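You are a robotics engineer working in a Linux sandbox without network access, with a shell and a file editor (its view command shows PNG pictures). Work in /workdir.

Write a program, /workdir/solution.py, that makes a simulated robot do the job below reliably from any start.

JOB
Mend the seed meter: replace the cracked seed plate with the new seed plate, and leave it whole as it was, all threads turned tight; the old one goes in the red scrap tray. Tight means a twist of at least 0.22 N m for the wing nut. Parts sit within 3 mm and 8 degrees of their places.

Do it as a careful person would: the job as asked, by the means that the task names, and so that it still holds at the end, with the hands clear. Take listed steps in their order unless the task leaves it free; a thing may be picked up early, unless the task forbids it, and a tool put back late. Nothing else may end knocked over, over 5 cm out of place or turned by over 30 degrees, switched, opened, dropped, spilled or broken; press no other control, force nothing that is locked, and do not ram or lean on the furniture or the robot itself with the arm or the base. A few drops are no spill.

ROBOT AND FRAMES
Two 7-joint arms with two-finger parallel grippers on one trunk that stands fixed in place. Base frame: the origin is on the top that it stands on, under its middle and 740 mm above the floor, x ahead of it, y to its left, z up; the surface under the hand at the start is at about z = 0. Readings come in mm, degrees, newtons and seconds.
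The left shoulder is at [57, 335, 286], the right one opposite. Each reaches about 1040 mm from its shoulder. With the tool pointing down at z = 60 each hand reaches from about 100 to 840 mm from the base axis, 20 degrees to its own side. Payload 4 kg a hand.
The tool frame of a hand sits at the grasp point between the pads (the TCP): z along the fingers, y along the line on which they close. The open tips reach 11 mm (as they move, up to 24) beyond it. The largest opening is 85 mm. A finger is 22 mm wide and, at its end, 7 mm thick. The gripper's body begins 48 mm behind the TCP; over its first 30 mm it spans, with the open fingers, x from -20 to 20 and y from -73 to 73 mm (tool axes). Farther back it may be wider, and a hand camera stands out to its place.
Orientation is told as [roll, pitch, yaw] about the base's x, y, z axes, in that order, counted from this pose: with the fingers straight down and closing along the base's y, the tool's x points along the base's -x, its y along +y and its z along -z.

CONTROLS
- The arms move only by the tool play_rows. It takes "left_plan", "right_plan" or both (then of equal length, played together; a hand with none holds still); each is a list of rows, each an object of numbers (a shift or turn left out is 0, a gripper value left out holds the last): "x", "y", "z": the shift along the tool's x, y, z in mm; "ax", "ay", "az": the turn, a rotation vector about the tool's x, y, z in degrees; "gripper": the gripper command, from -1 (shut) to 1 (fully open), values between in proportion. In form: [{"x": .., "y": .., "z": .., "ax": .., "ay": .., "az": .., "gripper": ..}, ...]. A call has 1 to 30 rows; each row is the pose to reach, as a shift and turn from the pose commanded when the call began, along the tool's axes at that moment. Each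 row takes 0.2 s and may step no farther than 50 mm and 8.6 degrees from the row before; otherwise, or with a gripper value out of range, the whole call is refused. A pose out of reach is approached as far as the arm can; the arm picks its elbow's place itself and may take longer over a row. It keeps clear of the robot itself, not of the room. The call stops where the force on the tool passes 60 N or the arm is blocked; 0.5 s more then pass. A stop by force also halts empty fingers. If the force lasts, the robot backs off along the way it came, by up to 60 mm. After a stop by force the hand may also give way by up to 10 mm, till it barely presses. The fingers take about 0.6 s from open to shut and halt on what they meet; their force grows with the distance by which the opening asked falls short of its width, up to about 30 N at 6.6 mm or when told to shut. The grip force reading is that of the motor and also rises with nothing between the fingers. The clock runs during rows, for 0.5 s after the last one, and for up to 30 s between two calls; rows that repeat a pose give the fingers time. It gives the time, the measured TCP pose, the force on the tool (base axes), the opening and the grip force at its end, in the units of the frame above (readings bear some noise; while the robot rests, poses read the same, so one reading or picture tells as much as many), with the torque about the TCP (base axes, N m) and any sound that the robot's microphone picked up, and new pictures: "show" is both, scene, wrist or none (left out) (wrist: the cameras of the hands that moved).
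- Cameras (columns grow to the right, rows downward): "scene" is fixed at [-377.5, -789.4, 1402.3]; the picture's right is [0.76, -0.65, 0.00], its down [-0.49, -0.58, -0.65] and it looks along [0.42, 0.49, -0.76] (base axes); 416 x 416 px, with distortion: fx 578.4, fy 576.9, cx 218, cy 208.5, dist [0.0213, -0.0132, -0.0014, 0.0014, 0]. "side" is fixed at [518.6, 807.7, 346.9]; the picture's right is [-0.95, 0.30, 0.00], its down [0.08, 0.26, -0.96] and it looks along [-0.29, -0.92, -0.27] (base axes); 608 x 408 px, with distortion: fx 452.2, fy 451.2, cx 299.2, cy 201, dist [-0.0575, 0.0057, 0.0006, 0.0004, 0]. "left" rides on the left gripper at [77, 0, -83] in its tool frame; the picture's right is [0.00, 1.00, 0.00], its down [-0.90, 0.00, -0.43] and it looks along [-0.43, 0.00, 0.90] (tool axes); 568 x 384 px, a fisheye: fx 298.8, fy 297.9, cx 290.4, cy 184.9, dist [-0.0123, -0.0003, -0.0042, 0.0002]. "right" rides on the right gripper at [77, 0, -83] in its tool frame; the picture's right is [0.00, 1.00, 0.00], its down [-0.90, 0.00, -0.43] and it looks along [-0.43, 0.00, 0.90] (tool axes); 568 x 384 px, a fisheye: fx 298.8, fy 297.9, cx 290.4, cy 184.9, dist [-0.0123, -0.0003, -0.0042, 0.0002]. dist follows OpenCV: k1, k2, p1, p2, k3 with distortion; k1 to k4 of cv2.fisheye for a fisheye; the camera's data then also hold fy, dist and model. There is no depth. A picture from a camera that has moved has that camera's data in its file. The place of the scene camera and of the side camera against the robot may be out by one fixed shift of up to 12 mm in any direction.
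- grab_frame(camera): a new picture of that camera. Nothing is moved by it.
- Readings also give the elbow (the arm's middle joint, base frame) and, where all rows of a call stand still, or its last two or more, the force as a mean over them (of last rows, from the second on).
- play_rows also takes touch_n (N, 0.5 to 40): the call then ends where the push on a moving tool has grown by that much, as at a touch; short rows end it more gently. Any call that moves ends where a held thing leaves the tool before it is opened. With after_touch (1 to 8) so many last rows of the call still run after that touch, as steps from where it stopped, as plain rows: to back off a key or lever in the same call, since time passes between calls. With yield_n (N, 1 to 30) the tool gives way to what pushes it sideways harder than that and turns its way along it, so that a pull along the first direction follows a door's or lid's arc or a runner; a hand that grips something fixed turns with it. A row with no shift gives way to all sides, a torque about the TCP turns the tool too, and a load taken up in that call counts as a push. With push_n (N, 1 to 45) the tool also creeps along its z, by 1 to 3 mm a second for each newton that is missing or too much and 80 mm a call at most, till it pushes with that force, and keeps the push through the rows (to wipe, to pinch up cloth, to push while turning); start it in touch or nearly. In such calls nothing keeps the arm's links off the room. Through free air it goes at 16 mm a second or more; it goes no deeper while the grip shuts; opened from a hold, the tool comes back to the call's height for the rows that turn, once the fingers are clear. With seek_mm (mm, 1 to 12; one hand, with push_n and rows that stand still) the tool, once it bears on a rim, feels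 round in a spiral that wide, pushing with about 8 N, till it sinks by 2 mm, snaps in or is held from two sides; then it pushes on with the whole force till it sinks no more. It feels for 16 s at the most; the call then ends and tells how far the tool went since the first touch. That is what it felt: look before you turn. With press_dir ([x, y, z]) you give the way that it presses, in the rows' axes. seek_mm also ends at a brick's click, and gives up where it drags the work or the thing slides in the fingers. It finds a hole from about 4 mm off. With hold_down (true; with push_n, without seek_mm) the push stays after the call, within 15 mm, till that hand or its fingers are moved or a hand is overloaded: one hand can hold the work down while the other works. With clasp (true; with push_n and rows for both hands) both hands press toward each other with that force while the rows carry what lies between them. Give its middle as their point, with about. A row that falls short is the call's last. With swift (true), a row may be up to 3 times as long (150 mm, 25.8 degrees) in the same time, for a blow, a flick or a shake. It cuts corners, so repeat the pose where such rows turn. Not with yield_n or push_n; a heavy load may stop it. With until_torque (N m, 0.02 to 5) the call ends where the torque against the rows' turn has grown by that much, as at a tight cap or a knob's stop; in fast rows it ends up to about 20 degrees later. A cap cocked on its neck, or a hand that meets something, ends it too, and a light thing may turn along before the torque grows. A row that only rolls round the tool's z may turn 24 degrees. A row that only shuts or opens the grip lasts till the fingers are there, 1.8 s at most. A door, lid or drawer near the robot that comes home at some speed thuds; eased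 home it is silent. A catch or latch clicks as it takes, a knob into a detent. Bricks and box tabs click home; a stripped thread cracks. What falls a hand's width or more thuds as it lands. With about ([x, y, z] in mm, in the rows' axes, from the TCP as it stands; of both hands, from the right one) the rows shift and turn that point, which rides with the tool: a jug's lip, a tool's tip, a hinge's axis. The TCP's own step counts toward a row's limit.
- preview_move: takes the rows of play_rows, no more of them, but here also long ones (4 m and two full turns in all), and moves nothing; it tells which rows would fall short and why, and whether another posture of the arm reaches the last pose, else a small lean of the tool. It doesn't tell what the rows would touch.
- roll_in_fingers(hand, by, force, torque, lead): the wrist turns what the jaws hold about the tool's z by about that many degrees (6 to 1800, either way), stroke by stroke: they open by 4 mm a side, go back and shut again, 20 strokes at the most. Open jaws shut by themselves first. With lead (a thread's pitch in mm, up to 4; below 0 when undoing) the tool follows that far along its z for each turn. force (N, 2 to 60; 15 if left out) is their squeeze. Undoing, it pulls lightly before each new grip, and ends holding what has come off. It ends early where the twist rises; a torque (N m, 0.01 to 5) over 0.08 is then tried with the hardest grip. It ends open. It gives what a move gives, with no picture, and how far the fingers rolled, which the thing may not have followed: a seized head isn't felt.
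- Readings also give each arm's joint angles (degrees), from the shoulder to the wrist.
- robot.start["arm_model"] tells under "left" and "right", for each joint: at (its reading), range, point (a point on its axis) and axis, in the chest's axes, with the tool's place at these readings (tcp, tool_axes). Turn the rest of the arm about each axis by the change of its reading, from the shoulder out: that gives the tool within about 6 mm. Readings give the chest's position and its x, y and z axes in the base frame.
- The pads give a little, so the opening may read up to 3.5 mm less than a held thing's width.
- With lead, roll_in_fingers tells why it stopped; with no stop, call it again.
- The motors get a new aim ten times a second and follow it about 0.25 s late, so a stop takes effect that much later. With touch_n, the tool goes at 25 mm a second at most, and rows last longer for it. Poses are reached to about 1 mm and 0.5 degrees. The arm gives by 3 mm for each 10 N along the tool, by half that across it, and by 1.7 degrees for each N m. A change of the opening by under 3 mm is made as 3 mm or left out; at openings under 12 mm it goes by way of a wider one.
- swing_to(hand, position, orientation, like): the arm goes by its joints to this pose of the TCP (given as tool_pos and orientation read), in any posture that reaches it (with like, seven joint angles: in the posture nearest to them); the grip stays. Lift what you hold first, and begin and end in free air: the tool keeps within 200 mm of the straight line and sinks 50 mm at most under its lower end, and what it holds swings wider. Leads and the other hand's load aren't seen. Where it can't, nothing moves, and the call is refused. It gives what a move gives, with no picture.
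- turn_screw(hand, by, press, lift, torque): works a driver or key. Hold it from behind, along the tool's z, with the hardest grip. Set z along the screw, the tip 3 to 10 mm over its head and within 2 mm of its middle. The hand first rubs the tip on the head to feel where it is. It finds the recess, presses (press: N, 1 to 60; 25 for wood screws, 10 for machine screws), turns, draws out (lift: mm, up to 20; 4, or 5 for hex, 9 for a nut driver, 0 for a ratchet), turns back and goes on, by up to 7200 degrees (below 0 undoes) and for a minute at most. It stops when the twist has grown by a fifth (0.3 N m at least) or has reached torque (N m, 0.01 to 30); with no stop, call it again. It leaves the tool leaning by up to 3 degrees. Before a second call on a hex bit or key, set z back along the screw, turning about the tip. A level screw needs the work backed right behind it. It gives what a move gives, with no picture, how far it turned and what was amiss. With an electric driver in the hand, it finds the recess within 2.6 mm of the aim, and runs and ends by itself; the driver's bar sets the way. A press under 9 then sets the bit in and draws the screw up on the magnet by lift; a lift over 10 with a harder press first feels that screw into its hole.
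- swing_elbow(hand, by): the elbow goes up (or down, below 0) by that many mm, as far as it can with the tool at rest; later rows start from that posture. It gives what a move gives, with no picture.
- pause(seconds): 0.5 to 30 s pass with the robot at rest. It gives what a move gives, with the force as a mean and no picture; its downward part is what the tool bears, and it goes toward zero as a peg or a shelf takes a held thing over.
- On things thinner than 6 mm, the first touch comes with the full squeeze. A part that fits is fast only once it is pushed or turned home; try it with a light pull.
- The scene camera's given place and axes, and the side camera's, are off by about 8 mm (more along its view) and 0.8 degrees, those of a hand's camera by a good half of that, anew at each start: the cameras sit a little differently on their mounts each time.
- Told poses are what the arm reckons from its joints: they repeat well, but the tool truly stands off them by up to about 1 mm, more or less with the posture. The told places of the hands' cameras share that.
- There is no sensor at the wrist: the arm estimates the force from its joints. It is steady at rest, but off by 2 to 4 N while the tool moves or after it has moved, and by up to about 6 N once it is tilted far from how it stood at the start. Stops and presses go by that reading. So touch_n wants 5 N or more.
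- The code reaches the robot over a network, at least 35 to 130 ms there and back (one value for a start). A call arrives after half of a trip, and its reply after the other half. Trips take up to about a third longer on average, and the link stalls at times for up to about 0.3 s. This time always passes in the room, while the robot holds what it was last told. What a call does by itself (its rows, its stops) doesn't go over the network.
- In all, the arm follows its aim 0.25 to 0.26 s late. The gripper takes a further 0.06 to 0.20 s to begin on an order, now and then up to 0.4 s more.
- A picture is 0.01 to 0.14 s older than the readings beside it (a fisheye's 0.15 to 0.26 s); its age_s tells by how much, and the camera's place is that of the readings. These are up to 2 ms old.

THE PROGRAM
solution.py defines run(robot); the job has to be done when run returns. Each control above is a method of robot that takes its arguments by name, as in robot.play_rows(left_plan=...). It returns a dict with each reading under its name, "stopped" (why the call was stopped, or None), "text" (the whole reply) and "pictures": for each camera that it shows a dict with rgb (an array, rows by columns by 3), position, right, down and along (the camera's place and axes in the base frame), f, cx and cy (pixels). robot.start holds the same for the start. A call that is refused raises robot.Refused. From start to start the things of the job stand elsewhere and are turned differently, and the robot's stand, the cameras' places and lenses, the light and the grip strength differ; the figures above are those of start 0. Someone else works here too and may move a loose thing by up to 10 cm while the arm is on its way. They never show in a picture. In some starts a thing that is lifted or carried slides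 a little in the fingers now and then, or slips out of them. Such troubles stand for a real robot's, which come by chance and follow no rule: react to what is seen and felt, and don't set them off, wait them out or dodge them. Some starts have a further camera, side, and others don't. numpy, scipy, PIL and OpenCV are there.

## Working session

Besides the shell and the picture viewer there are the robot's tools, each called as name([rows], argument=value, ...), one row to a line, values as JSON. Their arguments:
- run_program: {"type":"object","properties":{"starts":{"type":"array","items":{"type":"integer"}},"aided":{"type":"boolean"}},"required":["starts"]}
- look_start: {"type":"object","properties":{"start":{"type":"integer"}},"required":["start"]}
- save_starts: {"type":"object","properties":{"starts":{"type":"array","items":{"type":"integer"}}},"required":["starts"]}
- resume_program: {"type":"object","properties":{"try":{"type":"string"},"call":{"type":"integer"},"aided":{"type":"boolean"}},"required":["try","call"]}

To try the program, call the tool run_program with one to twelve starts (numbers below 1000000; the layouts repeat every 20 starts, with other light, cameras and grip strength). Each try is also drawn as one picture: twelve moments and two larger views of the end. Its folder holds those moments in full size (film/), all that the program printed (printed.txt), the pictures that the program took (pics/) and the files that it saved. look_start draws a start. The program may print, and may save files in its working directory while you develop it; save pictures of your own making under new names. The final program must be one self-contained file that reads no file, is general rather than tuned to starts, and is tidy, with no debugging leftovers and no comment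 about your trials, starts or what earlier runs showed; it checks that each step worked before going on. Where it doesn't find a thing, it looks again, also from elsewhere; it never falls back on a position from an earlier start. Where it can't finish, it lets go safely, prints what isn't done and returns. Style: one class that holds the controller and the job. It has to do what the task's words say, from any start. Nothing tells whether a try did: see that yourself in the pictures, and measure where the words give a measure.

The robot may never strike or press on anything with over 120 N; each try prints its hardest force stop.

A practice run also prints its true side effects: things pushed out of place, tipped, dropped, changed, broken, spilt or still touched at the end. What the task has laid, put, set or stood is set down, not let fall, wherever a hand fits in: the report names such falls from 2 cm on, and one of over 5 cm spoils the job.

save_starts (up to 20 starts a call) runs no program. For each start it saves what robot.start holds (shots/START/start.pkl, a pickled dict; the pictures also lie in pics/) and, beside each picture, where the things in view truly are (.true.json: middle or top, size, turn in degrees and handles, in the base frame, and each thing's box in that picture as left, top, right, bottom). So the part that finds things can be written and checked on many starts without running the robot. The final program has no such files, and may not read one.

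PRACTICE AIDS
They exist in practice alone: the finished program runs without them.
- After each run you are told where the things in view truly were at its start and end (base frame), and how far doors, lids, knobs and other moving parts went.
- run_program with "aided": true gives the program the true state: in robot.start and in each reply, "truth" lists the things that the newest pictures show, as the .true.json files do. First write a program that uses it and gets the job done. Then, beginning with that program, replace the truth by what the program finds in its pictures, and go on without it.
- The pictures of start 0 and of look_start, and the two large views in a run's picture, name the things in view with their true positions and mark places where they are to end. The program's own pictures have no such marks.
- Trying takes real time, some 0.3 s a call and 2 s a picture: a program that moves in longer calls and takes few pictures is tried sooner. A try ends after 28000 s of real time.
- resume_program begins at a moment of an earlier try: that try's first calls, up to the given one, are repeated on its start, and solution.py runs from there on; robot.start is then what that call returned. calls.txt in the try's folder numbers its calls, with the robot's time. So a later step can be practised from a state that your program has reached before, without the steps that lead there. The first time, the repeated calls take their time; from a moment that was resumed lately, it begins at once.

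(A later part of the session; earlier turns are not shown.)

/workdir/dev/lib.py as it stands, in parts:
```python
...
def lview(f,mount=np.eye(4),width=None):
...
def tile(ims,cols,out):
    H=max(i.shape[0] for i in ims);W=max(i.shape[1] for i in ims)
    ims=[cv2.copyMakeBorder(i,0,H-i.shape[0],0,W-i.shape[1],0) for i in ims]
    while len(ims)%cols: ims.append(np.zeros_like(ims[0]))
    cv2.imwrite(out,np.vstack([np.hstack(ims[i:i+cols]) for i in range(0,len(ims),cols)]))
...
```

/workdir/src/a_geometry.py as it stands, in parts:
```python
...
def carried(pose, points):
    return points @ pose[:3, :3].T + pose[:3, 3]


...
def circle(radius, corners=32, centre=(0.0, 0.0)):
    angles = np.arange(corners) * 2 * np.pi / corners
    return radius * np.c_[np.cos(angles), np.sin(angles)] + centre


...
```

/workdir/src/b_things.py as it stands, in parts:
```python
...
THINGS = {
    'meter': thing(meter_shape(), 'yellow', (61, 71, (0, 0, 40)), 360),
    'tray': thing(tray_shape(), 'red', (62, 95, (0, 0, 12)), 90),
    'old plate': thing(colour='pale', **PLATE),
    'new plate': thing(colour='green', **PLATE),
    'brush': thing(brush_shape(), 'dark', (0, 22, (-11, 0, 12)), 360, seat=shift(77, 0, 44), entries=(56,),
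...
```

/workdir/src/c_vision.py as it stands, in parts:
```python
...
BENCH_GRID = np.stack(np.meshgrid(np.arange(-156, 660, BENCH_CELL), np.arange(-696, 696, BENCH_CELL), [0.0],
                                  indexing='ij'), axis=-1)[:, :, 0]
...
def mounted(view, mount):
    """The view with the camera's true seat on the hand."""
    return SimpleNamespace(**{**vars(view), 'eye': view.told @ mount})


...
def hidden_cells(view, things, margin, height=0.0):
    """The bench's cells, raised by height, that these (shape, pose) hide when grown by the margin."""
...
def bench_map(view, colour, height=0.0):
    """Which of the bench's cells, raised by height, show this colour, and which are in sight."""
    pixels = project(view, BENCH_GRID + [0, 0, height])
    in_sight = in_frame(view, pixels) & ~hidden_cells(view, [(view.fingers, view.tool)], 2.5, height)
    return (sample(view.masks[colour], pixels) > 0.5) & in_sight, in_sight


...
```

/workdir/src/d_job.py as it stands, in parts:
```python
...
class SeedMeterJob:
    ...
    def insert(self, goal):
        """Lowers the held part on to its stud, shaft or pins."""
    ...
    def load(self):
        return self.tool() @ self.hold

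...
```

```bash
cd /workdir; sed -n 360,700p src/d_job.py
```

```text
        self.play([[0, 0, 0, 0, 0, angle] for angle in (4, 8, 12, 12, 12)])
        bearing = self.reading('wrist_torque')[2]
        self.grip(THINGS['nut'].room)
        return bearing - self.reading('wrist_torque')[2]

    # ------------------------------------------------------------ choosing a grip

    @staticmethod
    def tool_grip(name, yaw, pitch):
        """The tool's pose on a part, in the part's frame."""
        item = THINGS[name]
        tips = item.floor + 11 * abs(math.sin(math.radians(pitch)))
        return tool_pose((0, 0, tips), yaw, pitch) @ shift(z=-tip_length(item.width))

    def plan(self, name, goals):
        """The hand, grip and goal that give the easiest reach and the most room."""
        place, options = self.places[name], []
        for hand, yaw, pitch in itertools.product(self.arms, THINGS[name].grips, (0, -8, 8, -16, 16, -24, 24)):
            grip = self.tool_grip(name, yaw, pitch)
            pick = place @ grip
            cost = (self.strain(hand, pick) + 1.5 * abs(pitch) + 25 * (hand != self.hand)
                    + abs(wrapped(heading_of(pick) - heading_of(self.tool()))) / 30
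                    + 60 * sum(np.linalg.norm(between(pick, failed)) < 15 for failed in self.failed_grips))
            if np.isfinite(cost):
                options += [SimpleNamespace(hand=hand, grip=grip, pick=pick, goal=goal,
                                            cost=cost + extra + self.carry_cost(hand, pick, goal @ grip))
                            for goal, extra in goals]
        return self.roomiest(name, options, lambda option: (option.pick, option.goal @ option.grip))

    def best_goal(self, goals):
        """The easiest of the goals for the part that is held."""
        options = [SimpleNamespace(goal=goal, cost=extra + self.carry_cost(self.hand, self.tool(),
                                                                           goal @ inverse(self.hold)))
                   for goal, extra in goals]
        return self.roomiest(self.held, options, lambda option: (option.goal @ inverse(self.hold),)).goal

    def roomiest(self, name, options, poses_of):
        points = np.vstack([hand_shape(THINGS[name].room).points, hand_shape(THINGS[name].width).points[::3],
                            WRIST.points])
        best, least, known = None, np.inf, {}
        for option in sorted(options, key=lambda option: option.cost)[:400]:
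            if option.cost >= least:
                break
            cost = option.cost
            for pose in poses_of(option):
                if pose.tobytes() not in known:
                    known[pose.tobytes()] = self.crowding(name, carried(pose, points))
                cost += known[pose.tobytes()]
            if cost < least:
                best, least = option, cost
        if best is None:
            raise RuntimeError(f'no way is seen to move the {name}')
        return best

    def crowding(self, name, points):
        """A cost for how near these points of the hand come to anything but the part."""
        columns = [(ARM_COLUMN, shift(*arm.shoulder[:2])) for arm in self.arms.values()]
        gaps = [gap_to(shape, pose, points) for shape, pose in self.others(name) + columns]
        gaps.append((map_values(self.clutter, points) + 0.2 * points[:, 2]).min() - 15)
        return sum(20 * max(0.0, 1 - gap) + max(0.0, 12 - gap) for gap in gaps)

    def carry_cost(self, hand, start, end):
        turned = abs(wrapped(heading_of(end) - heading_of(start)))
        rolled = abs(self.posture(hand, end)[1][6] - self.posture(hand, start)[1][6])
        if max(turned, rolled) > 130:
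            return np.inf
        return self.strain(hand, end) + turned / 8

    # ------------------------------------------------------------ seeing

    def look(self):
        picture = self.call('grab_frame', camera=self.hand)['pictures'][self.hand]
        self.view = mounted(make_view(picture, self.tool(), self.opening()), self.mounts.get(self.hand, np.eye(4)))
        return self.view

    def others(self, name):
        """The (shape, pose) of what else is known to be about."""
        things = [(THINGS[other].shape, pose) for other, pose in self.places.items()
                  if other not in (name, self.held) and other not in self.lost]
        if self.held not in (None, name):
            things.append((THINGS[self.held].shape, self.load()))
        return things

    def chart(self, view):
        """Adds to the map of what stands on the bench besides the things of the job."""
        bare, in_sight = bench_map(view, 'bench')
        self.seen_bare |= bare
        self.seen_covered |= in_sight & ~hidden_cells(view, self.others(None), 14)
        self.clutter = room_map(self.seen_covered & ~self.seen_bare)

    def note(self, name, match):
        if match[0] < GOOD_MATCH:
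            return False
        self.places[name] = match[1]
        self.lost.discard(name)
        return True

    def track(self, view, name):
        """Looks for the thing close to where it should be."""
        if name not in self.places:
            return False
        item, guess, others = THINGS[name], self.places[name], self.others(name)
        match = fine_pose(view, item, guess, (3, 3, 1.5, 1.5, 1.5, 5), others)
        if match[0] < 0.8:
            merit, pose = resting_pose(view, item, guess, 12, others)
            match = best_of([match, (merit - 0.05, pose)])
        return self.note(name, match)

    def spot(self, view, name):
        """Looks for the thing in all of the picture."""
        item = THINGS[name]
        return self.track(view, name) or self.note(name, best_of(
            resting_pose(view, item, guess, 12, self.others(name))
            for guess in patches(view, item, self.clutter > 0)))

    def find(self, name):
        """Looks for the thing from above its last place, and then from elsewhere."""
        if self.view is not None and name == 'tray' and self.track(self.view, name):
            return
        self.lost.add(name)
        last = [self.lookout(self.places[name], 210, roll) for roll in (0, 90, -90)] if name in self.places else []
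        arm = self.arms[self.hand]
        wide = [shift(*arm.shoulder[:2]) @ turn(z=arm.sense * azimuth) @ tool_pose((360, 0, 450), -45 * arm.sense, 20)
                for azimuth in (45, 5, 80, -30)]
        for pose in last[:1] + wide[:1] + last[1:] + wide[1:]:
            self.travel(pose, 85)
            if self.spot(self.look(), name):
                return
        raise RuntimeError(f'the {name} is nowhere to be seen')

    def track_meter(self, view):
        merit, pose = fine_pose(view, THINGS['meter'], self.places['meter'], (1.5, 1.5, 0.5, 0.02, 0.02, 0.3),
                                self.others('meter'))
        if merit > 0.4:
            self.places['meter'] = pose

    def gauge_camera(self):
        """Measures the camera's seat on the hand, and the meter's place, from three sides."""
        meter, views = self.places['meter'], []
        for roll in (-120, 120, 0):
            self.travel(self.lookout(meter, CRUISE, roll), 85, upright_elbow=True)
            views.append(self.look())

        def scene(numbers):
            pose = shift(*numbers[6:8]) @ start @ turn(z=numbers[8])
            parts = [(THINGS[name].shape, pose @ THINGS[name].seat) for name in ('old plate', 'brush', 'cone')]
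            parts = parts if first else self.others('meter')
            return [(mounted(view, motion(numbers[:6])), THINGS['meter'].shape, pose, parts) for view in views]

        first, fits = not self.mounts, []
        for yaw in range(0, 360, 90 if first else 360):
            start = shift(*meter[:2, 3]) @ turn(z=yaw_of(meter) + yaw)
            numbers, share = fit_edges(scene, (4, 4, 6, 0.5, 0.5, 0.5, 10, 10, 3), (14, 10, 7, 5, 3, 2, 1.5, 1.5))
            view, _, pose, _ = scene(numbers)[-1]
            brush = fine_pose(view, THINGS['brush'], pose @ THINGS['brush'].seat, RESTING)[0] if first else 0
            fits.append((share + brush, share, motion(numbers[:6]), pose))
        _, share, mount, pose = best_of(fits)
        if share < GOOD_MATCH:
            raise RuntimeError('the pictures of the meter do not agree')
        self.mounts[self.hand], self.places['meter'] = mount, pose
        self.view = mounted(self.view, mount)

    def look_at_load(self):
        """Measures how the held part sits in the fingers now."""
        view, item, others = self.look(), THINGS[self.held], self.others(self.held)
        guess = self.load()
        merit, pose = fine_pose(view, item, guess, (0.3, 0.3, 0.3, 0.3, 0.5, 0.5), others, view.tool, (2, 1.5, 1.5))
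        change = between(guess, pose)
        if merit < 0.8 or np.linalg.norm(change[:3]) > 0.4 or np.linalg.norm(change[3:]) > 1:
            leaning = [nudged(guess, (0, 0, 0, 0, angle, 0), view.tool) for angle in range(-30, 31, 5)]
            slides = offset_grid(14, 2, view.tool[:3, 0], view.tool[:3, 2])
            merit, pose = best_of(fine_pose(view, item, start, (3, 1, 3, 1.5, 5, 3), others, view.tool)
                                  for start in [pose, *rough_poses(view, item, leaning, slides, 2, others, 8)])
        if merit > 0.5:
            self.hold = inverse(view.tool) @ pose

    def load(self):
        return self.tool() @ self.hold

    # ------------------------------------------------------------ the arms

    def arm_sizes(self, hand):
        model = self.state['arm_model'][hand]
        points = np.array(model['point']) + self.state['chest position']
        tcp = np.array(model['tcp']) + self.state['chest position']
        upper, fore, wrist = np.linalg.norm(np.diff([points[1], points[3], points[5], tcp], axis=0), axis=1)
        return SimpleNamespace(shoulder=np.r_[points[0, :2], points[1, 2]], upper=upper, fore=fore, wrist=wrist,
                               sense=float(np.sign(model['axis'][0][2])))

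    def posture(self, hand, pose):
        """The wrist's distance from the shoulder, and roughly the joint angles with the elbow up."""
        arm = self.arms[hand]
        x, y, z = pose[:3, 3] - arm.wrist * pose[:3, 2] - arm.shoulder
        distance, azimuth = math.hypot(x, y, z), math.degrees(math.atan2(y, x))
        span = min(max(distance, 200), arm.upper + arm.fore - 1)
        bend = math.degrees(math.acos((span ** 2 - arm.upper ** 2 - arm.fore ** 2) / (2 * arm.upper * arm.fore)))
        lean = math.degrees(math.acos(z / distance)
                            - math.acos((arm.upper ** 2 + span ** 2 - arm.fore ** 2) / (2 * arm.upper * span)))
        roll = wrapped(heading_of(pose) - azimuth - 180)
        return distance, [arm.sense * azimuth, lean, 0.0, bend, 0.0, 180 - lean - bend, arm.sense * roll]

    def strain(self, hand, pose):
        """A cost for working at this pose and up to cruising height; infinite where the arm cannot."""
        near, joints = self.posture(hand, pose)
        far = self.posture(hand, at_height(pose, max(pose[2, 3], CRUISE)))[0]
        if near < 255 or far > 724 or abs(joints[6]) > 160:
            return np.inf
        return max(0, 285 - near) + max(0, far - 690) / 1.5 + max(0, abs(joints[6]) - 125) / 3

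    def free_yaw(self, hand, place):
        """The tool's yaw over this place at which the wrist is in the middle of its range."""
        x, y, _ = place[:3, 3] - self.arms[hand].shoulder
        return math.degrees(math.atan2(y, x)) + 180

    def over(self, place, nearest, farthest, height, yaw):
        """A tool pose at this height, as near above the place as the arm's reach allows."""
        shoulder = self.arms[self.hand].shoulder[:2]
        reach = place[:2, 3] - shoulder
        return tool_pose((*(shoulder + unit(reach) * np.clip(np.linalg.norm(reach), nearest, farthest)), height), yaw)

    def lookout(self, place, height=210, roll=0):
        return self.over(place, 240, 640, height, self.free_yaw(self.hand, place) + roll)

    def aloft(self, pose):
        return self.over(pose, 350, 350, HIGH, heading_of(pose))

    def parked(self):
        arm = self.arms[self.hand]
        return shift(*arm.shoulder[:2]) @ turn(z=-85 * arm.sense) @ tool_pose((300, 0, HIGH), 180 - 90 * arm.sense)

    def use(self, hand):
        if hand != self.hand:
            self.rise()
            self.move(self.aloft(self.tool()))
            self.swing(self.parked())
            self.hand, self.view = hand, None
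        if hand not in self.mounts:
            self.gauge_camera()

    def rise(self):
        if self.tool()[2, 3] < CRUISE - 5:
            self.move(at_height(self.tool(), CRUISE))

    def travel(self, goal, opening=None, upright_elbow=False):
        """Takes the empty hand to the goal, clear of everything, and lets it come to rest."""
        above = at_height(goal, max(goal[2, 3], CRUISE))
        start = self.tool()
        shifted = np.linalg.norm((goal - start)[:2, 3])
        joints, wanted = self.reading('joint angles'), np.array(self.posture(self.hand, above)[1])
        if shifted > 20 or np.linalg.norm(between(start, goal)[3:]) > 20 or upright_elbow:
            self.rise()
            twisted = abs(joints[2]) > (10 if upright_elbow else 40) or abs(joints[6] - wanted[6]) > 70
            if self.tool()[2, 3] > HIGH - 20:
                self.swing(goal if goal[2, 3] > HIGH else self.aloft(goal))
            elif twisted and shifted < 120 and abs(joints[2]) < 60:
                self.swing(above)
            elif twisted or goal[2, 3] > HIGH or not self.is_straight_way(self.tool(), above):
                self.move(self.aloft(self.tool()))
                self.swing(goal if goal[2, 3] > HIGH else self.aloft(goal))
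            if np.linalg.norm(between(self.tool(), above)) > 5 and goal[2, 3] < above[2, 3]:
                self.move(above, opening=opening)
        self.move(goal, opening=opening, settle=2)

    def is_straight_way(self, start, end):
        way = [start @ motion(between(start, end) * share) for share in np.linspace(0, 1, 9)[1:-1]]
        return all(np.isfinite(self.strain(self.hand, pose))
                   and map_values(self.clutter, pose[:3, 3]) > 60 for pose in way)

    # ------------------------------------------------------------ the controls

    def call(self, control, **arguments):
        if self.state['time_s'] > self.deadline:
            raise TimeoutError('the time is up')
        try:
            reply = getattr(self.robot, control)(**arguments)
        except self.robot.Refused as refusal:
            raise RuntimeError(f'{control} was refused: {refusal}') from None
        self.state.update(reply)
        if self.held and self.opening() < THINGS[self.held].width - 8:
            name, self.held = self.held, None
            self.places[name] = self.load()
            self.lost.add(name)
            raise RuntimeError(f'the {name} slipped out of the fingers')
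        return reply

    def reading(self, name):
        return np.array(self.state[f'{self.hand}_{name}'], float)

    def opening(self):
        return float(self.reading('gripper_width'))

    def tool(self):
        pose = shift(*self.reading('tool_pos'))
        pose[:3, :3] = Rotation.from_euler('xyz', self.reading('orientation'), degrees=True).as_matrix()
        return pose @ turn(y=180)

    def play(self, steps, opening=None, **options):
        """Plays rows, each a shift and a rotation vector. Tells whether they were stopped."""
        rows = [dict(zip(('x', 'y', 'z', 'ax', 'ay', 'az'), map(float, step))) for step in steps]
        if opening is not None:
            rows[0]['gripper'] = float(np.clip(opening / 42.5 - 1, -1, 1))
        return bool(self.call('play_rows', **{f'{self.hand}_plan': rows}, **options)['stopped'])

    def grip(self, opening):
        self.play([np.zeros(6)] * 2, opening)

    def twist(self, angle, rise=0.0, opening=None, **options):
        """Sets the fingers, then rolls the tool clockwise about its axis while it rises."""
        count = math.ceil(abs(angle) / 22.6)
        shares = np.arange(0 if opening is not None else 1, count + 1) / count
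        return self.play([[0, 0, -rise * share, 0, 0, angle * share] for share in shares], opening, **options)

    def move(self, goal, pace=45.0, settle=0, opening=None, **options):
        """Goes straight to the goal by rows of pace mm. A touch, if asked for, ends it early."""
        for _ in range(4):
            step = between(self.tool(), goal)
            count = max(1, math.ceil(np.linalg.norm(step[:3]) / pace), math.ceil(np.linalg.norm(step[3:]) / 8))
            shares = np.minimum(np.arange(1, count + settle + 1) / count, 1)[:30]
            stopped = self.play(shares[:, None] * step, opening, **options)
            if stopped or shares[-1] == 1:
                break
        left = between(self.tool(), goal)
        if 'touch_n' not in options and (np.linalg.norm(left[:3]) > 6 or np.linalg.norm(left[3:]) > 4):
            self.failed_grips.append(goal)
            raise RuntimeError(f'the {self.hand} hand did not get where it was sent')

    def swing(self, goal):
        """Goes by the joints to the goal, with the elbow up."""
        angles = Rotation.from_matrix((goal @ turn(y=180))[:3, :3]).as_euler('xyz', degrees=True)
        self.call('swing_to', hand=self.hand, position=goal[:3, 3].tolist(), orientation=angles.tolist(),
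                  like=self.posture(self.hand, goal)[1])


def run(robot):
    SeedMeterJob(robot).run()
```

```bash
cd /workdir; cat dev/build.sh dev/harness.py dev/lib.py dev/dropset.py dev/drops.py dev/lg.sh dev/show.py dev/d1.py
```

```text
#!/bin/bash
# build.sh [real_limit] [extra file]  -> solution.py with the harness;  build.sh final -> plain
cd /workdir; cat src/a_geometry.py src/b_things.py src/c_vision.py src/d_job.py > solution.py
if [ "$1" != final ]; then cat dev/harness.py >> solution.py; echo "REAL_LIMIT = ${1:-1500}" >> solution.py; [ -n "$2" ] && cat $2 >> solution.py; fi
python3 -m py_compile solution.py && wc -l solution.py


# ---- development harness
import pickle, time, traceback, sys
TN = {'nut': 'wing nut', 'cone': 'hub cone', 'brush': 'cut-off brush', 'new plate': 'seed plate', 'old plate': 'cracked seed plate', 'tray': 'red scrap tray'}
MID = {'nut': (0, 0, 11), 'cone': (0, 0, 10), 'brush': (-12.5, 0, 7), 'tray': (0, 0, 12.5)}
np.set_printoptions(precision=1, suppress=True, linewidth=220)
LOG = open('log.txt', 'w')
_print = print
def print(*a):
    _print(*a); log('##', *a)
def log(*a):
    _print(*a, file=LOG, flush=True)

class Dev(SeedMeterJob):
    count = 0; shots = 0; t0 = time.time(); truth = {}
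    def call(self, control, **k):
        self.count += 1
        if self.count > 1500 or time.time() - self.t0 > REAL_LIMIT: raise SystemError('guard')
        who = [f.name for f in traceback.extract_stack()[:-1] if f.name not in ('call', 'play', '<lambda>', 'run', 'persist', '<module>', '_run_code', '_run_module_code', 'run_path', '_run_module_as_main')]
        held = self.held
        try:
            reply = super().call(control, **k)
        except Exception as e:
            log(self.count, '>'.join(who), 'EXC', e, self.state['text'][:300].replace('\n', ' | ') if held else ''); raise
        T = {t['name']: t for t in reply.get('truth') or [] if 'centre' in t}
        extra = ''
        for n, tn in TN.items():
            if tn in T:
                c = np.array(T[tn]['centre']); old = self.truth.get(tn)
                if n == self.held: extra += f" load-err {carried(self.load(), np.array(MID.get(n, (0, 0, 11.)))) - c} tilt {T[tn]['tilt']}/{tilt_of(self.load()):.0f}"
                elif old and (np.linalg.norm(c - old['centre']) > 1.8 or abs(old['tilt'] - T[tn]['tilt']) > 2): extra += f" MOVED {n} {old['centre']}->{T[tn]['centre']} yaw {T[tn]['yaw']} tilt {T[tn]['tilt']}"
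        self.truth.update(T)
        if control != 'grab_frame':
            snd = [x for x in reply['text'].split('\n') if 'sound' in x]
            log(self.count, f"{self.state['time_s']:.1f}", '>'.join(who[-4:]), self.hand[0], self.reading('tool_pos'), self.reading('orientation'), 'w', self.opening(), 'F', self.reading('force'), 'Tz', self.reading('wrist_torque')[2], 'J', self.reading('joint angles').round().astype(int), (reply['stopped'] or '')[:90], *snd, extra)
        else: self.last_reply = reply; self.extra = '>'.join(who[-4:]) + extra
        return reply
    def look(self):
        v = super().look(); self.shots += 1
        pickle.dump(dict(pic=self.last_reply['pictures'][self.hand], state={}, tool=v.tool, width=self.opening(), mount=self.mounts.get(self.hand, np.eye(4)), truth=self.last_reply.get('truth'),
                         places=dict(self.places), lost=set(self.lost), held=self.held, hold=self.hold, who=self.extra), open(f'p{self.count:03d}.pkl', 'wb'))
        log(self.count, 'LOOK', self.extra)
        return v
    def note(self, name, match):
        t = self.truth.get(TN.get(name))
        if match[1] is not None: log('   note', name, f'{match[0]:.2f}', match[1][:3, 3], f'yaw {yaw_of(match[1]):.1f} tilt {tilt_of(match[1]):.1f}', t and ('err', carried(match[1], np.array(MID.get(name, (0, 0, 11.)))) - t['centre'], t['yaw'], t['tilt']))
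        else: log('   note', name, 'none')
        return super().note(name, match)
    def look_at_load(self):
        h = self.hold; super().look_at_load(); d = between(inverse(h), inverse(self.hold)); t = self.truth.get(TN[self.held])
        log('   load', self.held, 'SLID' if np.linalg.norm(self.hold[:3, 3] - h[:3, 3]) > 1.2 or np.linalg.norm(d[3:]) > 2.5 else '', self.hold[:3, 3] - h[:3, 3], -d[3:], 'at', self.load()[:3, 3], f'yaw {yaw_of(self.load()):.1f} tilt {tilt_of(self.load()):.1f}')
    def track_meter(self, view):
        super().track_meter(view); log('   meter', self.places['meter'][:3, 3], f"{yaw_of(self.places['meter']):.2f}")
    def gauge_camera(self):
        super().gauge_camera(); log('   gauge', between(np.eye(4), self.mounts[self.hand]), self.places['meter'][:3, 3], f"{yaw_of(self.places['meter']):.2f}")
    def plan(self, name, goals):
        p = super().plan(name, goals); log('   plan', name, p.hand, 'pick', p.pick[:3, 3], round(heading_of(p.pick)), 'lean', round(180 - tilt_of(p.pick)), 'goal', p.goal[:3, 3], round(heading_of(p.goal @ p.grip)), f'cost {p.cost:.0f}'); return p
    def proof_torque(self):
        q = super().proof_torque(); print(f'proof {q:.2f}'); return q
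    def persist(self, title, step, attempts=7):
        log('==', title, self.state['time_s'], 'call', self.count); pickle.dump({k: v for k, v in vars(self).items() if k not in ('robot', 'state', 'last_reply', 'view')}, open(f's{self.count:03d}.pk', 'wb'))
        return super().persist(title, step, attempts)

def run(robot):
    job = Dev(robot)
    try: job.run()
    except SystemError: print('GUARD')
    except Exception: print(traceback.format_exc()[-900:])
    print('sim', job.state['time_s'], 'real', round(time.time() - job.t0), 'calls', job.count)
import pickle,glob,sys,time
def source(*names): return ''.join(open(f'/workdir/src/{n}.py').read() for n in names)
exec(source('a_geometry','b_things','c_vision'),globals())
_s=pickle.load(open('/workdir/shots/0/start.pkl','rb'))
def _tool(st,h):
    T=shift(*st[h+'_tool_pos']); T[:3,:3]=Rotation.from_euler('xyz',st[h+'_orientation'],degrees=True).as_matrix()@np.diag([-1,1,-1.]); return T
CAM=inverse(_tool(_s,'left'))@make_view(_s['pictures']['left'],np.eye(4),85).told
def lview(f,mount=np.eye(4),width=None):
    d=pickle.load(open(f,'rb')); st=d['state']; pic=d['pic']
    if 'tool' in d: T=d['tool']; width=d['width']; mount=d['mount']
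    elif 'left_tool_pos' in st:
        h=min(('left','right'),key=lambda h: np.linalg.norm(np.array(st[h+'_tool_pos'])-pic['position'])); T=_tool(st,h); width=st[h+'_gripper_width']
    else: T=None; width=width or 85
    v=mounted(make_view(pic,T,width),mount); v.raw=pic['rgb']; v.name=f; v.width=width
    if T is None: v.tool=v.told@inverse(CAM)
    v.truth={t['name']:t for t in (d.get('truth') or []) if 'centre' in t}; v.data=d
    return v
def overlay(view,shape,pose,others=(),size=400,pad=10,gamma=.7):
    e,b=seen_edges(view,shape,pose,others); uv=project(view,carried(pose,e[:,:3])); al=project(view,carried(pose,shape.points))
    lo=np.clip(al.min(0)-pad,0,[540,360]).astype(int); hi=np.maximum(np.minimum(al.max(0)+pad,[568,384]).astype(int),lo+20)
    sc=size/max(hi-lo); im=np.ascontiguousarray(view.raw[lo[1]:hi[1],lo[0]:hi[0],::-1]); im=(255*(im/255.)**gamma).astype(np.uint8)
    im=cv2.resize(im,None,fx=sc,fy=sc,interpolation=cv2.INTER_CUBIC)
    for p,k in zip(uv,b): cv2.circle(im,tuple(np.round(((p-lo+.5)*sc-.5)*16).astype(int).tolist()),18,(255,0,255) if k else (255,255,0),-1,cv2.LINE_AA,4)
    cv2.putText(im,getattr(view,'name','')[-26:],(2,12),0,.4,(0,255,255),1)
    return im
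def tile(ims,cols,out):
    H=max(i.shape[0] for i in ims);W=max(i.shape[1] for i in ims)
    ims=[cv2.copyMakeBorder(i,0,H-i.shape[0],0,W-i.shape[1],0) for i in ims]
    while len(ims)%cols: ims.append(np.zeros_like(ims[0]))
    cv2.imwrite(out,np.vstack([np.hstack(ims[i:i+cols]) for i in range(0,len(ims),cols)]))
np.set_printoptions(precision=2,suppress=True,linewidth=200)
import re, glob
TN = {'nut': 'wing nut', 'cone': 'hub cone', 'brush': 'cut-off brush', 'new plate': 'seed plate', 'old plate': 'cracked seed plate', 'tray': 'red scrap tray'}
MID = {'nut': (0, 0, 11), 'cone': (0, 0, 10), 'brush': (-12.5, 0, 7), 'tray': (0, 0, 12.5)}
def drops(pattern='runs/012_*'):
    out=[]
    for d in sorted(glob.glob(pattern)):
        for l in open(d+'/log.txt'):
            m=re.match(r'DROP (.*) \[(\d+), (\d+), (\d+)\]',l)
            if m: out.append((m[1],[f'{d}/p{int(c):03d}.pkl' for c in m.groups()[1:]]))
    return out

class Drops(Dev):
    def true_pose(self, name):
        t = self.truth[TN[name]]; yaw = t['yaw'] + {'brush': 90, 'nut': 0, 'cone': 0}.get(name, -90)
        return shift(*t['centre']) @ turn(z=yaw) @ shift(*-np.array(MID.get(name, (0, 0, 11.))))
    def run(self):
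        rng = np.random.default_rng(int(self.state['left_tool_pos'][0] * 10))
        self.survey()
        r = self.robot.preview_move(left_plan=[dict(x=0, z=50, ay=60), dict(z=900), dict(x=300, az=170)]); log('PREVIEW', {k: v for k, v in r.items() if k not in ('pictures', 'truth')})
        r = self.robot.preview_move(left_plan=[dict(x=0, z=50, ay=20), dict(z=20)]); log('PREVIEW', {k: v for k, v in r.items() if k not in ('pictures', 'truth')})
        for name in ('nut', 'cone', 'brush', 'old plate', 'new plate'):
            for k in range(3):
                try:
                    if name == 'nut' and k == 0: self.unscrew_nut()
                    else:
                        plan = self.plan(name, [(self.places[name], 0)])
                        if plan.hand != self.hand: break
                        self.travel(shift(z=LOOK) @ plan.pick, THINGS[name].room); self.look(); self.grasp(name, plan.pick); self.lift(name)
                    here = self.load(); m = self.places['meter'][:3, 3]
                    d = here[:3, 3] - m; d[2] = 0
                    way = unit(d) if np.linalg.norm(d) > 90 else turn(z=rng.choice([-1, 1]) * rng.uniform(50, 120))[:3, 0]
                    far = rng.uniform(0, 130) if np.linalg.norm(d) < 90 else rng.uniform(-np.linalg.norm(d), 10)
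                    tilt = turn(*rng.normal(0, 6, 2), 0)
                    end = shift(*(here[:3, 3] + far * way + [0, 0, 8])) @ tilt @ shift(*-here[:3, 3]) @ self.tool()
                    self.held = None
                    step = between(self.tool(), end); n = max(3, math.ceil(abs(far) / 20))
                    rows = [dict(zip(('x', 'y', 'z', 'ax', 'ay', 'az'), map(float, step * min(i, n + 1) / n))) for i in range(1, n + 4)]
                    rows[n - 1]['gripper'] = 0.8
                    self.call('play_rows', left_plan=rows)
                    self.lost.add(name); self.places[name] = end @ self.hold
                    self.move(at_height(self.tool(), 210), opening=85)
                    self.travel(self.lookout(self.places[name], 210, 0), 85, upright_elbow=True)
                    calls = []
                    for a in (0, -110, 220):
                        if a: self.twist(a); self.move(self.tool(), settle=1)
                        self.look(); calls.append(self.count)
                    self.twist(-110)
                    t = self.truth[TN[name]]
                    log('DROP', name, calls, 'from', (self.places[name][:3, 3] - m).round(), 'to', (t['centre'] - m).round(), 'yaw', t['yaw'], 'tilt', t['tilt'])
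                    if t['tilt'] > 4 or (name == 'nut' and t['centre'][2] > 70 and False): break
                    self.places[name] = self.true_pose(name); self.lost.discard(name)
                except RuntimeError as e:
                    log('TROUBLE', name, e); self.held = None
                    self.grip(80); self.move(at_height(self.tool(), 210)); break

def run(robot):
    job = Drops(robot)
    try: job.run()
    except SystemError: print('GUARD')
    except Exception: print(traceback.format_exc()[-900:])
#!/bin/bash
# lg.sh try from to : log lines between two call numbers
awk -v a=$2 -v b=$3 '{ if ($1 ~ /^[0-9]+$/) n=$1; if (n>=a && n<=b) print }' runs/$1/log.txt | sed -e 's/  */ /g' -e 's/\[ /[/g' -e 's/ \]/]/g' -e 's/take_off>//; s/bring>//; s/look_at_load>look_at_load/lal/; s/>look>look//; s/array//g' | cut -c1-${4:-250}
# show.py out cols scale try:call ...   raw pictures from harness pickles
import sys, pickle, numpy as np, cv2
out, cols, sc = sys.argv[1], int(sys.argv[2]), float(sys.argv[3]); ims=[]
for a in sys.argv[4:]:
    t,c = a.split(':'); p = pickle.load(open(f'runs/{t}/p{int(c):03d}.pkl','rb'))
    im = cv2.resize(p['pic']['rgb'][:,:,::-1].copy(), None, fx=sc, fy=sc, interpolation=cv2.INTER_CUBIC); cv2.putText(im,a,(5,15),0,0.5,(255,255,255),1); ims.append(im)
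while len(ims)%cols: ims.append(ims[0]*0)
cv2.imwrite(out, np.vstack([np.hstack(ims[i:i+cols]) for i in range(0,len(ims),cols)]))
import sys; sys.path.insert(0,'dev')
from lib import *; from dropset import *
ims=[]
for name,fs in sorted(drops()):
    if name not in sys.argv[2:]: continue
    vs=[lview(f) for f in fs]; vs=[v for v in vs if TN[name] in v.truth]
    if not vs: print('not in view',name,fs[0]); continue
    t=vs[0].truth[TN[name]]
    if t['tilt']<4 and t['centre'][2]<12.5: continue
    v=min(vs,key=lambda v: np.linalg.norm(project(v,np.array(t['centre'],float))-[290,130])); uv=project(v,np.array(t['centre'],float)).astype(int)
    h=50 if 'plate' not in name else 100
    im=cv2.copyMakeBorder(v.raw[:,:,::-1].copy(),h,h,h,h,0)[uv[1]:uv[1]+2*h,uv[0]:uv[0]+2*h]; im=cv2.resize((255*(im/255.)**.8).astype(np.uint8),(200,200),interpolation=cv2.INTER_CUBIC)
    cv2.putText(im,f"{v.name[14:-4]} t{t['tilt']} z{t['centre'][2]:.0f}",(2,12),0,.42,(0,255,255),1); ims.append(im)
tile(ims,8,sys.argv[1])
```

View /workdir/start0/pics/000_side.png

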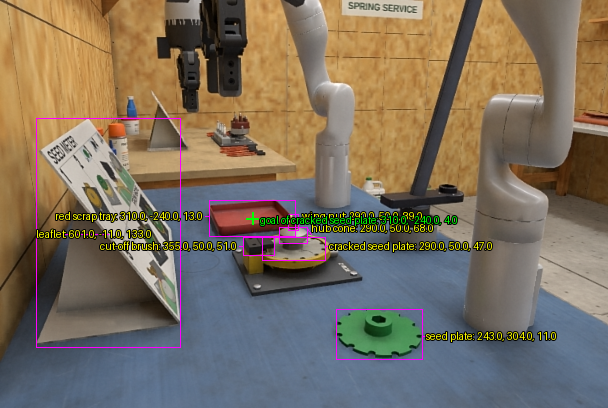

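```bash
cd /workdir; python3 dev/d1.py v/drops.png nut cone brush 'old plate' 'new plate'; grep -h DROP runs/012_*/log.txt | sed 's/\[[0-9]*, [0-9]*, [0-9]*\]//' | sort | cut -c1-120
```

```text
DROP brush  from [ 108. -126.  111.] to [ 111. -127.    8.] yaw -87.0 tilt 3
DROP brush  from [ 31. -56. 108.] to [  79. -157.    9.] yaw 23.0 tilt 180
DROP brush  from [ 38. -98. 110.] to [  69. -131.    8.] yaw 19.0 tilt 3
DROP brush  from [ 48. -71. 109.] to [  63. -142.    9.] yaw -132.0 tilt 180
DROP brush  from [ 49.  60. 110.] to [122.  85.  24.] yaw 84.0 tilt 90
DROP brush  from [ 51. -52. 110.] to [124.   1.  12.] yaw 66.0 tilt 7
DROP brush  from [ 51. -99. 110.] to [  95. -143.    9.] yaw 150.0 tilt 180
DROP brush  from [ 54. -71. 111.] to [  49. -126.   29.] yaw 85.0 tilt 180
DROP brush  from [ 63.  37. 110.] to [ 32. 114.  23.] yaw 105.0 tilt 76
DROP brush  from [ 69.  77. 110.] to [135.  33.   8.] yaw 158.0 tilt 3
DROP brush  from [ 82. -18. 110.] to [42.  3. 60.] yaw -84.0 tilt 156
DROP brush  from [ 85.  71. 111.] to [118. 153.   9.] yaw -102.0 tilt 180
DROP brush  from [ 85. -90. 110.] to [  23. -120.   12.] yaw 87.0 tilt 9
DROP brush  from [ 85. 113. 111.] to [101. 133.   8.] yaw -114.0 tilt 3
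DROP brush  from [ 90.  28. 110.] to [148. 177.   8.] yaw 132.0 tilt 3
DROP cone  from [   5. -116.  111.] to [  22. -127.   14.] yaw -90.0 tilt 9
DROP cone  from [  1.  65. 111.] to [-63. 176.  10.] yaw -75.0 tilt 180
DROP cone  from [  20. -122.  110.] to [  15. -124.   10.] yaw -52.0 tilt 0
DROP cone  from [  3.   6. 110.] to [28. 40. 51.] yaw -49.0 tilt 180
DROP cone  from [  4.  58. 111.] to [ 2. 45. 52.] yaw -90.0 tilt 1
DROP cone  from [  5. -58. 110.] to [  8. -48.  61.] yaw -88.0 tilt 26
DROP cone  from [  9.  37. 110.] to [ 9. 42. 51.] yaw 69.0 tilt 180
DROP cone  from [ -1.   9. 110.] to [ 8. 50. 51.] yaw 107.0 tilt 180
DROP cone  from [ -1.  62. 110.] to [ 0.  1. 68.] yaw -90.0 tilt 0
DROP cone  from [ -52. -118.  110.] to [ -54. -125.   10.] yaw -96.0 tilt 0
DROP cone  from [ -8. -19. 110.] to [-12. -39.  59.] yaw -91.0 tilt 23
DROP cone  from [ -9.  87. 111.] to [  2. 136.  10.] yaw -161.0 tilt 0
DROP cone  from [ 12. -15. 110.] to [  30. -121.   10.] yaw 79.0 tilt 180
DROP cone  from [ 13. -96. 111.] to [  -6. -116.   14.] yaw -20.0 tilt 10
DROP cone  from [ 18. 104. 110.] to [ 19. 114.  15.] yaw 171.0 tilt 10
DROP cone  from [ 30. -46. 111.] to [ 16. -40.  59.] yaw -73.0 tilt 23
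DROP cone  from [ 33.  73. 111.] to [ 73. 115.  12.] yaw 5.0 tilt 172
DROP cone  from [-12.  76. 109.] to [ 28. 165.  15.] yaw 170.0 tilt 0
DROP new plate  from [  7.  29. 110.] to [33. 76. 48.] yaw -110.0 tilt 26
DROP new plate  from [ -1.  24. 110.] to [ 16. 112.  34.] yaw -74.0 tilt 24
DROP new plate  from [ -5.  30. 110.] to [-42. 131.  21.] yaw 2.0 tilt 10
DROP new plate  from [ -7.  82. 107.] to [-14. 141.  26.] yaw 25.0 tilt 16
DROP new plate  from [-10. 186. 110.] to [-10. 193.  11.] yaw -64.0 tilt 0
DROP new plate  from [-14.  68. 106.] to [-33. 122.  32.] yaw 116.0 tilt 22
DROP new plate  from [-23. 115. 111.] to [-25. 149.  15.] yaw -31.0 tilt 4
DROP new plate  from [-38. 167. 110.] to [-31. 161.  11.] yaw -40.0 tilt 0
DROP new plate  from [-42.  96. 110.] to [-50. 113.  32.] yaw -43.0 tilt 22
DROP nut  from [  1.   5. 111.] to [-36.  39.  50.] yaw 68.0 tilt 126
DROP nut  from [  17. -145.  110.] to [  17. -138.   11.] yaw 107.0 tilt 0
DROP nut  from [  36. -115.  110.] to [ -40. -106.    9.] yaw -82.0 tilt 90
DROP nut  from [  7.  20. 110.] to [ 40. 122.   9.] yaw 65.0 tilt 90
DROP nut  from [  9. -71. 111.] to [  -2. -105.    9.] yaw -53.0 tilt 90
DROP nut  from [ -1.   1. 111.] to [ 1.  0. 97.] yaw 95.0 tilt 0
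DROP nut  from [ -5. -57. 110.] to [  3. -51.  52.] yaw 107.0 tilt 0
DROP nut  from [ 23. -36. 110.] to [ 24. -37.  52.] yaw -88.0 tilt 0
DROP nut  from [ 40.  73. 110.] to [ 0. -0. 97.] yaw 101.0 tilt 0
DROP nut  from [ 55. -70. 110.] to [ 55. -67.  19.] yaw 44.0 tilt 0
DROP nut  from [ 75. -91. 110.] to [ 67. -85.  19.] yaw 88.0 tilt 0
DROP nut  from [-14. -61. 110.] to [-135.  -60.    9.] yaw -94.0 tilt 90
DROP nut  from [-19. -32. 110.] to [-20. -36.  52.] yaw 105.0 tilt 0
DROP nut  from [-20.  99. 109.] to [-111.  174.    9.] yaw 22.0 tilt 90
DROP nut  from [-21.  82. 110.] to [-39. 158.  11.] yaw -132.0 tilt 0
DROP nut  from [-23. -56. 110.] to [-19. -46.  52.] yaw 103.0 tilt 0
DROP nut  from [-27. 109. 110.] to [-14. 141.   9.] yaw 52.0 tilt 90
DROP nut  from [-40.  78. 110.] to [-43. 203.  14.] yaw -169.0 tilt 90
DROP old plate  from [  1.   5. 110.] to [ 0.  5. 64.] yaw -72.0 tilt 13
DROP old plate  from [  8. 103. 110.] to [ 12. 112.  35.] yaw -98.0 tilt 24
DROP old plate  from [ -3.  36. 110.] to [-33. 117.  35.] yaw -104.0 tilt 19
DROP old plate  from [ -6.  15. 110.] to [ 2.  3. 70.] yaw -107.0 tilt 20
DROP old plate  from [ 12.  44. 111.] to [ 16. 134.  16.] yaw -104.0 tilt 5
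DROP old plate  from [ 12. -82. 110.] to [  6. -94.  52.] yaw -93.0 tilt 4
DROP old plate  from [ 14. 106. 110.] to [ -3. 123.  35.] yaw -94.0 tilt 21
DROP old plate  from [ 26.  34. 111.] to [ 67. 123.  19.] yaw -108.0 tilt 7
```

View /workdir/v/drops.png

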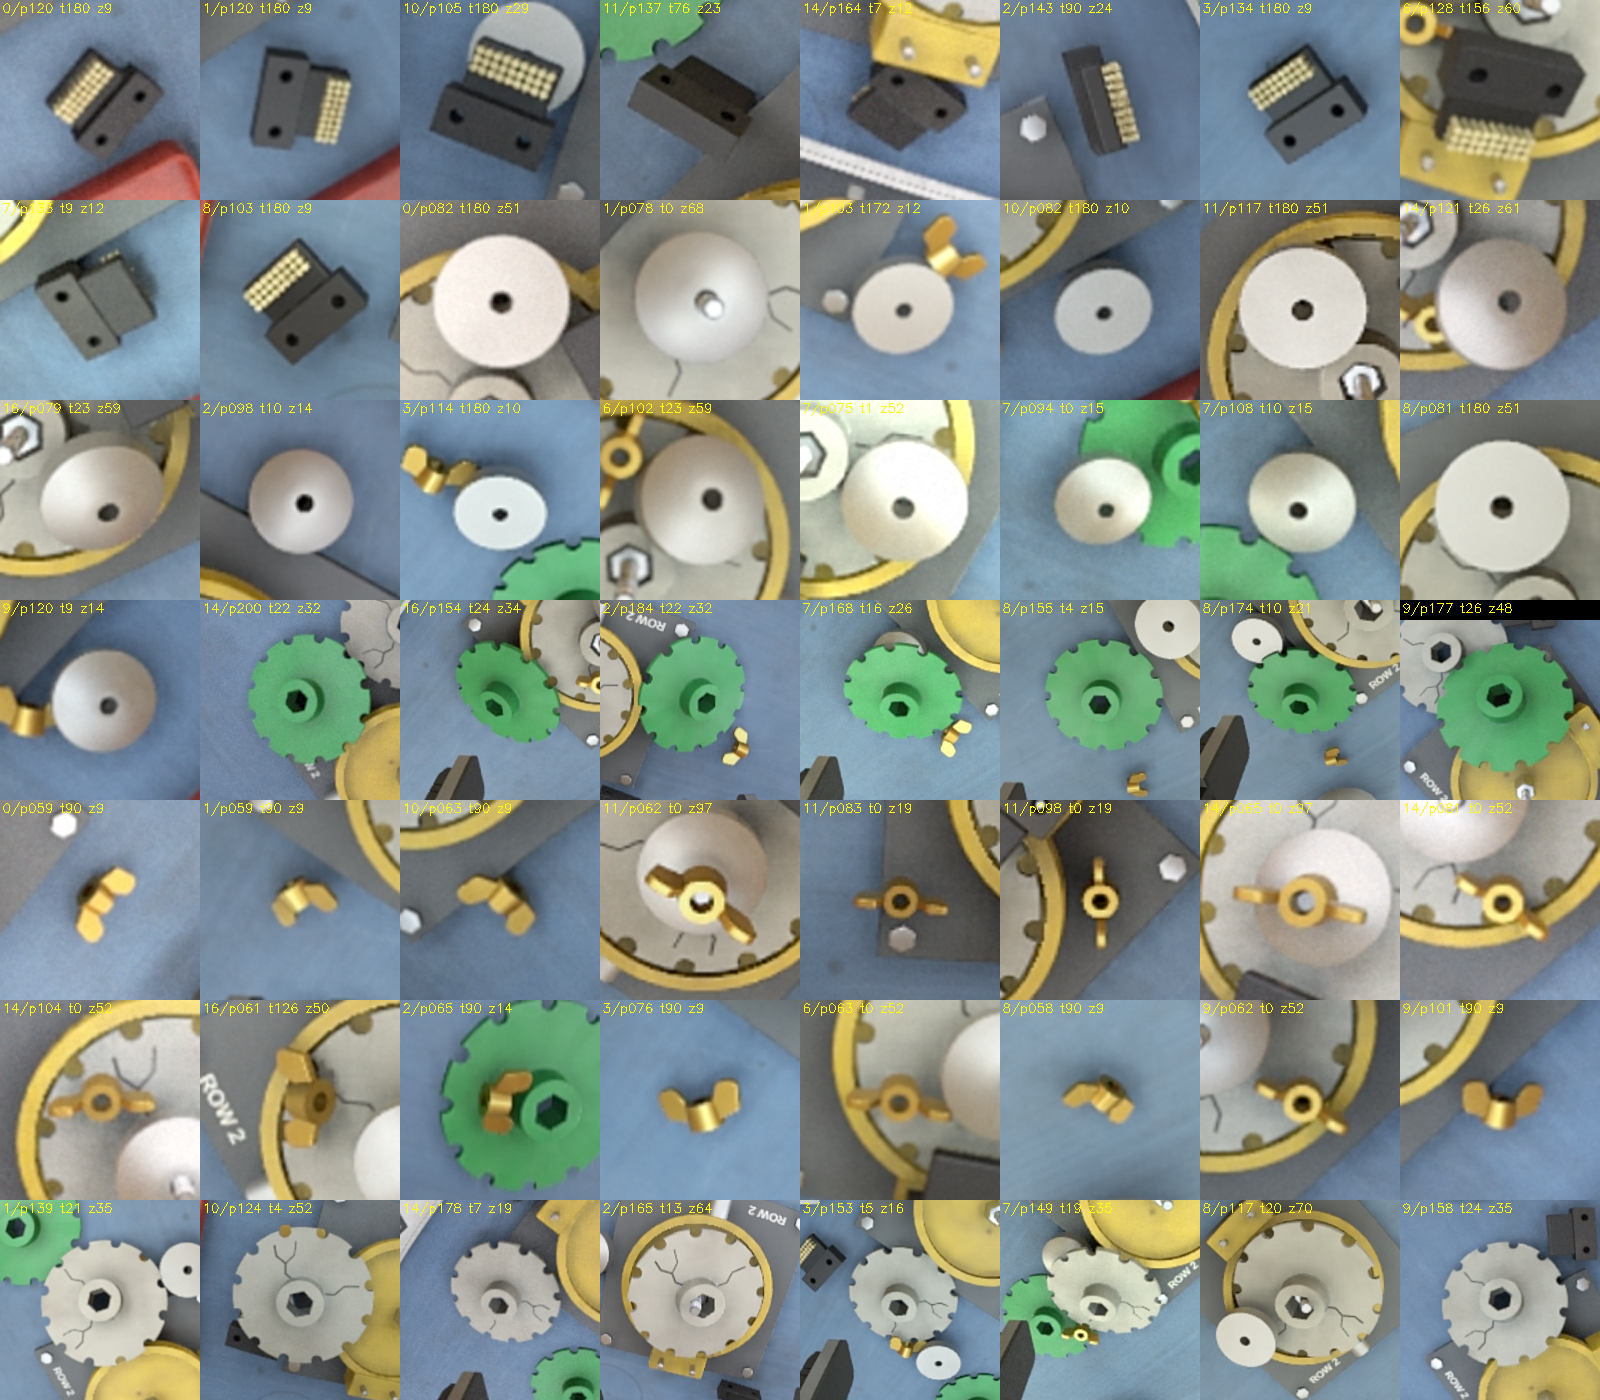

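```bash
cd /workdir; ls runs/011_start4 | head -30; cat > dev/m1.py <<'E'
import sys; sys.path.insert(0,'dev')
from lib import *
ims=[]
for s in (5,8,4):
    fs=sorted(glob.glob(f'runs/011_start{s}/s*.pk')); d=pickle.load(open(fs[1],'rb'))
    im=np.zeros(d['seen_bare'].shape+(3,),np.uint8); im[d['seen_bare']]=(200,120,60); im[d['seen_covered']&~d['seen_bare']]=(0,0,220)
    for n,p in d['places'].items():
        for q in carried(p,THINGS[n].shape.points)[::3]:
            i=np.round((q[:2]-BENCH_GRID[0,0,:2])/4).astype(int); im[i[0],i[1]]=255
    for x,y in ((0,0),(57,335),(57,-335)):
        i=np.round((np.array([x,y])-BENCH_GRID[0,0,:2])/4).astype(int); cv2.circle(im,(int(i[1]),int(i[0])),3,(0,255,255),-1)
    ims.append(cv2.resize(im[::-1,::-1],None,fx=1.8,fy=1.8,interpolation=cv2.INTER_NEAREST))
    f=sorted(glob.glob(f'runs/011_start{s}/p*.pkl'))[0]; ims.append(lview(f).raw[:,:,::-1].copy())
tile(ims,2,'v/m1.png')
E
python3 dev/m1.py
```

```text
calls.txt
film
film.png
log.txt
p006.pkl
p009.pkl
p012.pkl
p015.pkl
p017.pkl
p051.pkl
p053.pkl
p054.pkl
p057.pkl
p062.pkl
p068.pkl
p071.pkl
p075.pkl
p077.pkl
p080.pkl
p085.pkl
p091.pkl
p095.pkl
p097.pkl
p100.pkl
p105.pkl
p109.pkl
p113.pkl
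p115.pkl
p118.pkl
p123.pklTraceback (most recent call last):
  File "/workdir/dev/m1.py", line 5, in <module>
    fs=sorted(glob.glob(f'runs/011_start{s}/s*.pk')); d=pickle.load(open(fs[1],'rb'))
                                                                         ~~^^^
IndexError: list index out of range
```

View /workdir/v/m1.png

```text
The path /workdir/v/m1.png does not exist. Please provide a valid path.
```

```bash
cd /workdir; ls runs/011_start4 | grep -v '^p[0-9]'; cat > dev/m1.py <<'E'
import sys; sys.path.insert(0,'dev')
from lib import *
ims=[]
for s in (5,8,4):
    fs=sorted(glob.glob(f'runs/011_start{s}/p*.pkl')); vs=[lview(f) for f in fs[:6]]; d=vs[-1].data
    bare=np.zeros(BENCH_GRID.shape[:2],bool); cov=bare.copy()
    for v in vs[:4]:
        v=mounted(v,d['mount']); b,i=bench_map(v,'bench'); bare|=b; cov|=i&~hidden_cells(v,[(THINGS[n].shape,p) for n,p in d['places'].items()],14)
    im=np.zeros(bare.shape+(3,),np.uint8); im[bare]=(200,120,60); im[cov&~bare]=(0,0,220)
    for n,p in d['places'].items():
        for q in carried(p,THINGS[n].shape.points)[::3]:
            i=np.round((q[:2]-BENCH_GRID[0,0,:2])/4).astype(int); im[i[0],i[1]]=255
    for x,y in ((0,0),(57,335),(57,-335)):
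        i=np.round((np.array([x,y])-BENCH_GRID[0,0,:2])/4).astype(int); cv2.circle(im,(int(i[1]),int(i[0])),3,(0,255,255),-1)
    ims.append(cv2.resize(im[::-1,::-1],None,fx=1.8,fy=1.8,interpolation=cv2.INTER_NEAREST))
    ims.append(vs[0].raw[:,:,::-1].copy())
tile(ims,2,'v/m1.png')
E
python3 dev/m1.py
```

```text
calls.txt
film
film.png
log.txt
pics
printed.txt
s000.pk
s015.pk
s062.pk
s085.pk
s105.pk
s123.pk
s159.pk
s183.pk
s207.pk
s265.pk
solution.pyTraceback (most recent call last):
  File "/workdir/dev/m1.py", line 5, in <module>
    fs=sorted(glob.glob(f'runs/011_start{s}/p*.pkl')); vs=[lview(f) for f in fs[:6]]; d=vs[-1].data
                                                                                        ~~^^^^
IndexError: list index out of range
```

View /workdir/v/m1.png

```text
The path /workdir/v/m1.png does not exist. Please provide a valid path.
```

```bash
cd /workdir; ls runs | grep 011; grep -H gauge runs/011_*/log.txt | grep -v '>' | cut -c1-120
```

```text
011_start0
011_start1
011_start13
011_start15
011_start18
011_start2
011_start3
011_start4
011_start5
011_start6
011_start7
011_start9
runs/011_start0/log.txt:   gauge [ 2.3 -2.5  2.1 -0.3  0.3  0.1] [290.1  50.4   0. ] -0.12
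runs/011_start0/log.txt:   gauge [-5.3 -2.4  5.5 -0.4 -0.3  0. ] [289.3  49.6   0. ] 0.15
runs/011_start1/log.txt:   gauge [-1.3 -0.3 -3.1 -0.1  0.   0. ] [289.9  -0.6   0. ] -0.29
runs/011_start13/log.txt:   gauge [-1.6 -4.5  2.9  0.  -0.   0. ] [ 289.6 -100.     0. ] 0.02
runs/011_start15/log.txt:   gauge [ 1.   3.8  5.6 -0.3  0.1  0. ] [189.1 -99.4   0. ] 0.26
runs/011_start18/log.txt:   gauge [ 0.9 -2.4  1.   0.3  0.1  0. ] [189.8  49.4   0. ] -0.78
runs/011_start18/log.txt:   gauge [ 1.7  1.   7.2 -0.   0.3  0.1] [189.7  49.    0. ] -0.25
runs/011_start2/log.txt:   gauge [  2.6  -2.8 -10.    0.2   0.4   0.1] [289.6  -0.9   0. ] 0.19
runs/011_start3/log.txt:   gauge [-2.4 -0.5  2.3 -0.1 -0.2 -0. ] [289.2 -49.2   0. ] -0.47
runs/011_start3/log.txt:   gauge [-1.1  1.8 -4.7 -0.5  0.2  0.1] [289.5 -50.7   0. ] 0.08
runs/011_start4/log.txt:   gauge [ 3.1 -0.6 -0.4 -0.1  0.4  0.1] [240.4 -49.9   0. ] 0.01
runs/011_start4/log.txt:   gauge [ 1.6 -0.5  3.7 -0.  -0.1 -0.1] [240.3 -48.6   0. ] -0.31
runs/011_start5/log.txt:   gauge [ 1.  -3.2  8.  -0.1  0.   0. ] [290.4  49.9   0. ] -0.35
runs/011_start6/log.txt:   gauge [-1.6 -4.4  4.5 -0.3 -0.1  0. ] [290.1 -50.6   0. ] 0.05
runs/011_start6/log.txt:   gauge [-1.1  2.2 14.2 -0.   0.2  0.1] [290.6 -50.1   0. ] 0.33
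runs/011_start7/log.txt:   gauge [-2.7  2.3  3.7 -0.5 -0.1 -0. ] [289.4  50.6   0. ] -0.14
runs/011_start9/log.txt:   gauge [ 3.4  3.1 -5.4 -0.   0.3  0.1] [240.3  -0.2   0. ] -0.53
```

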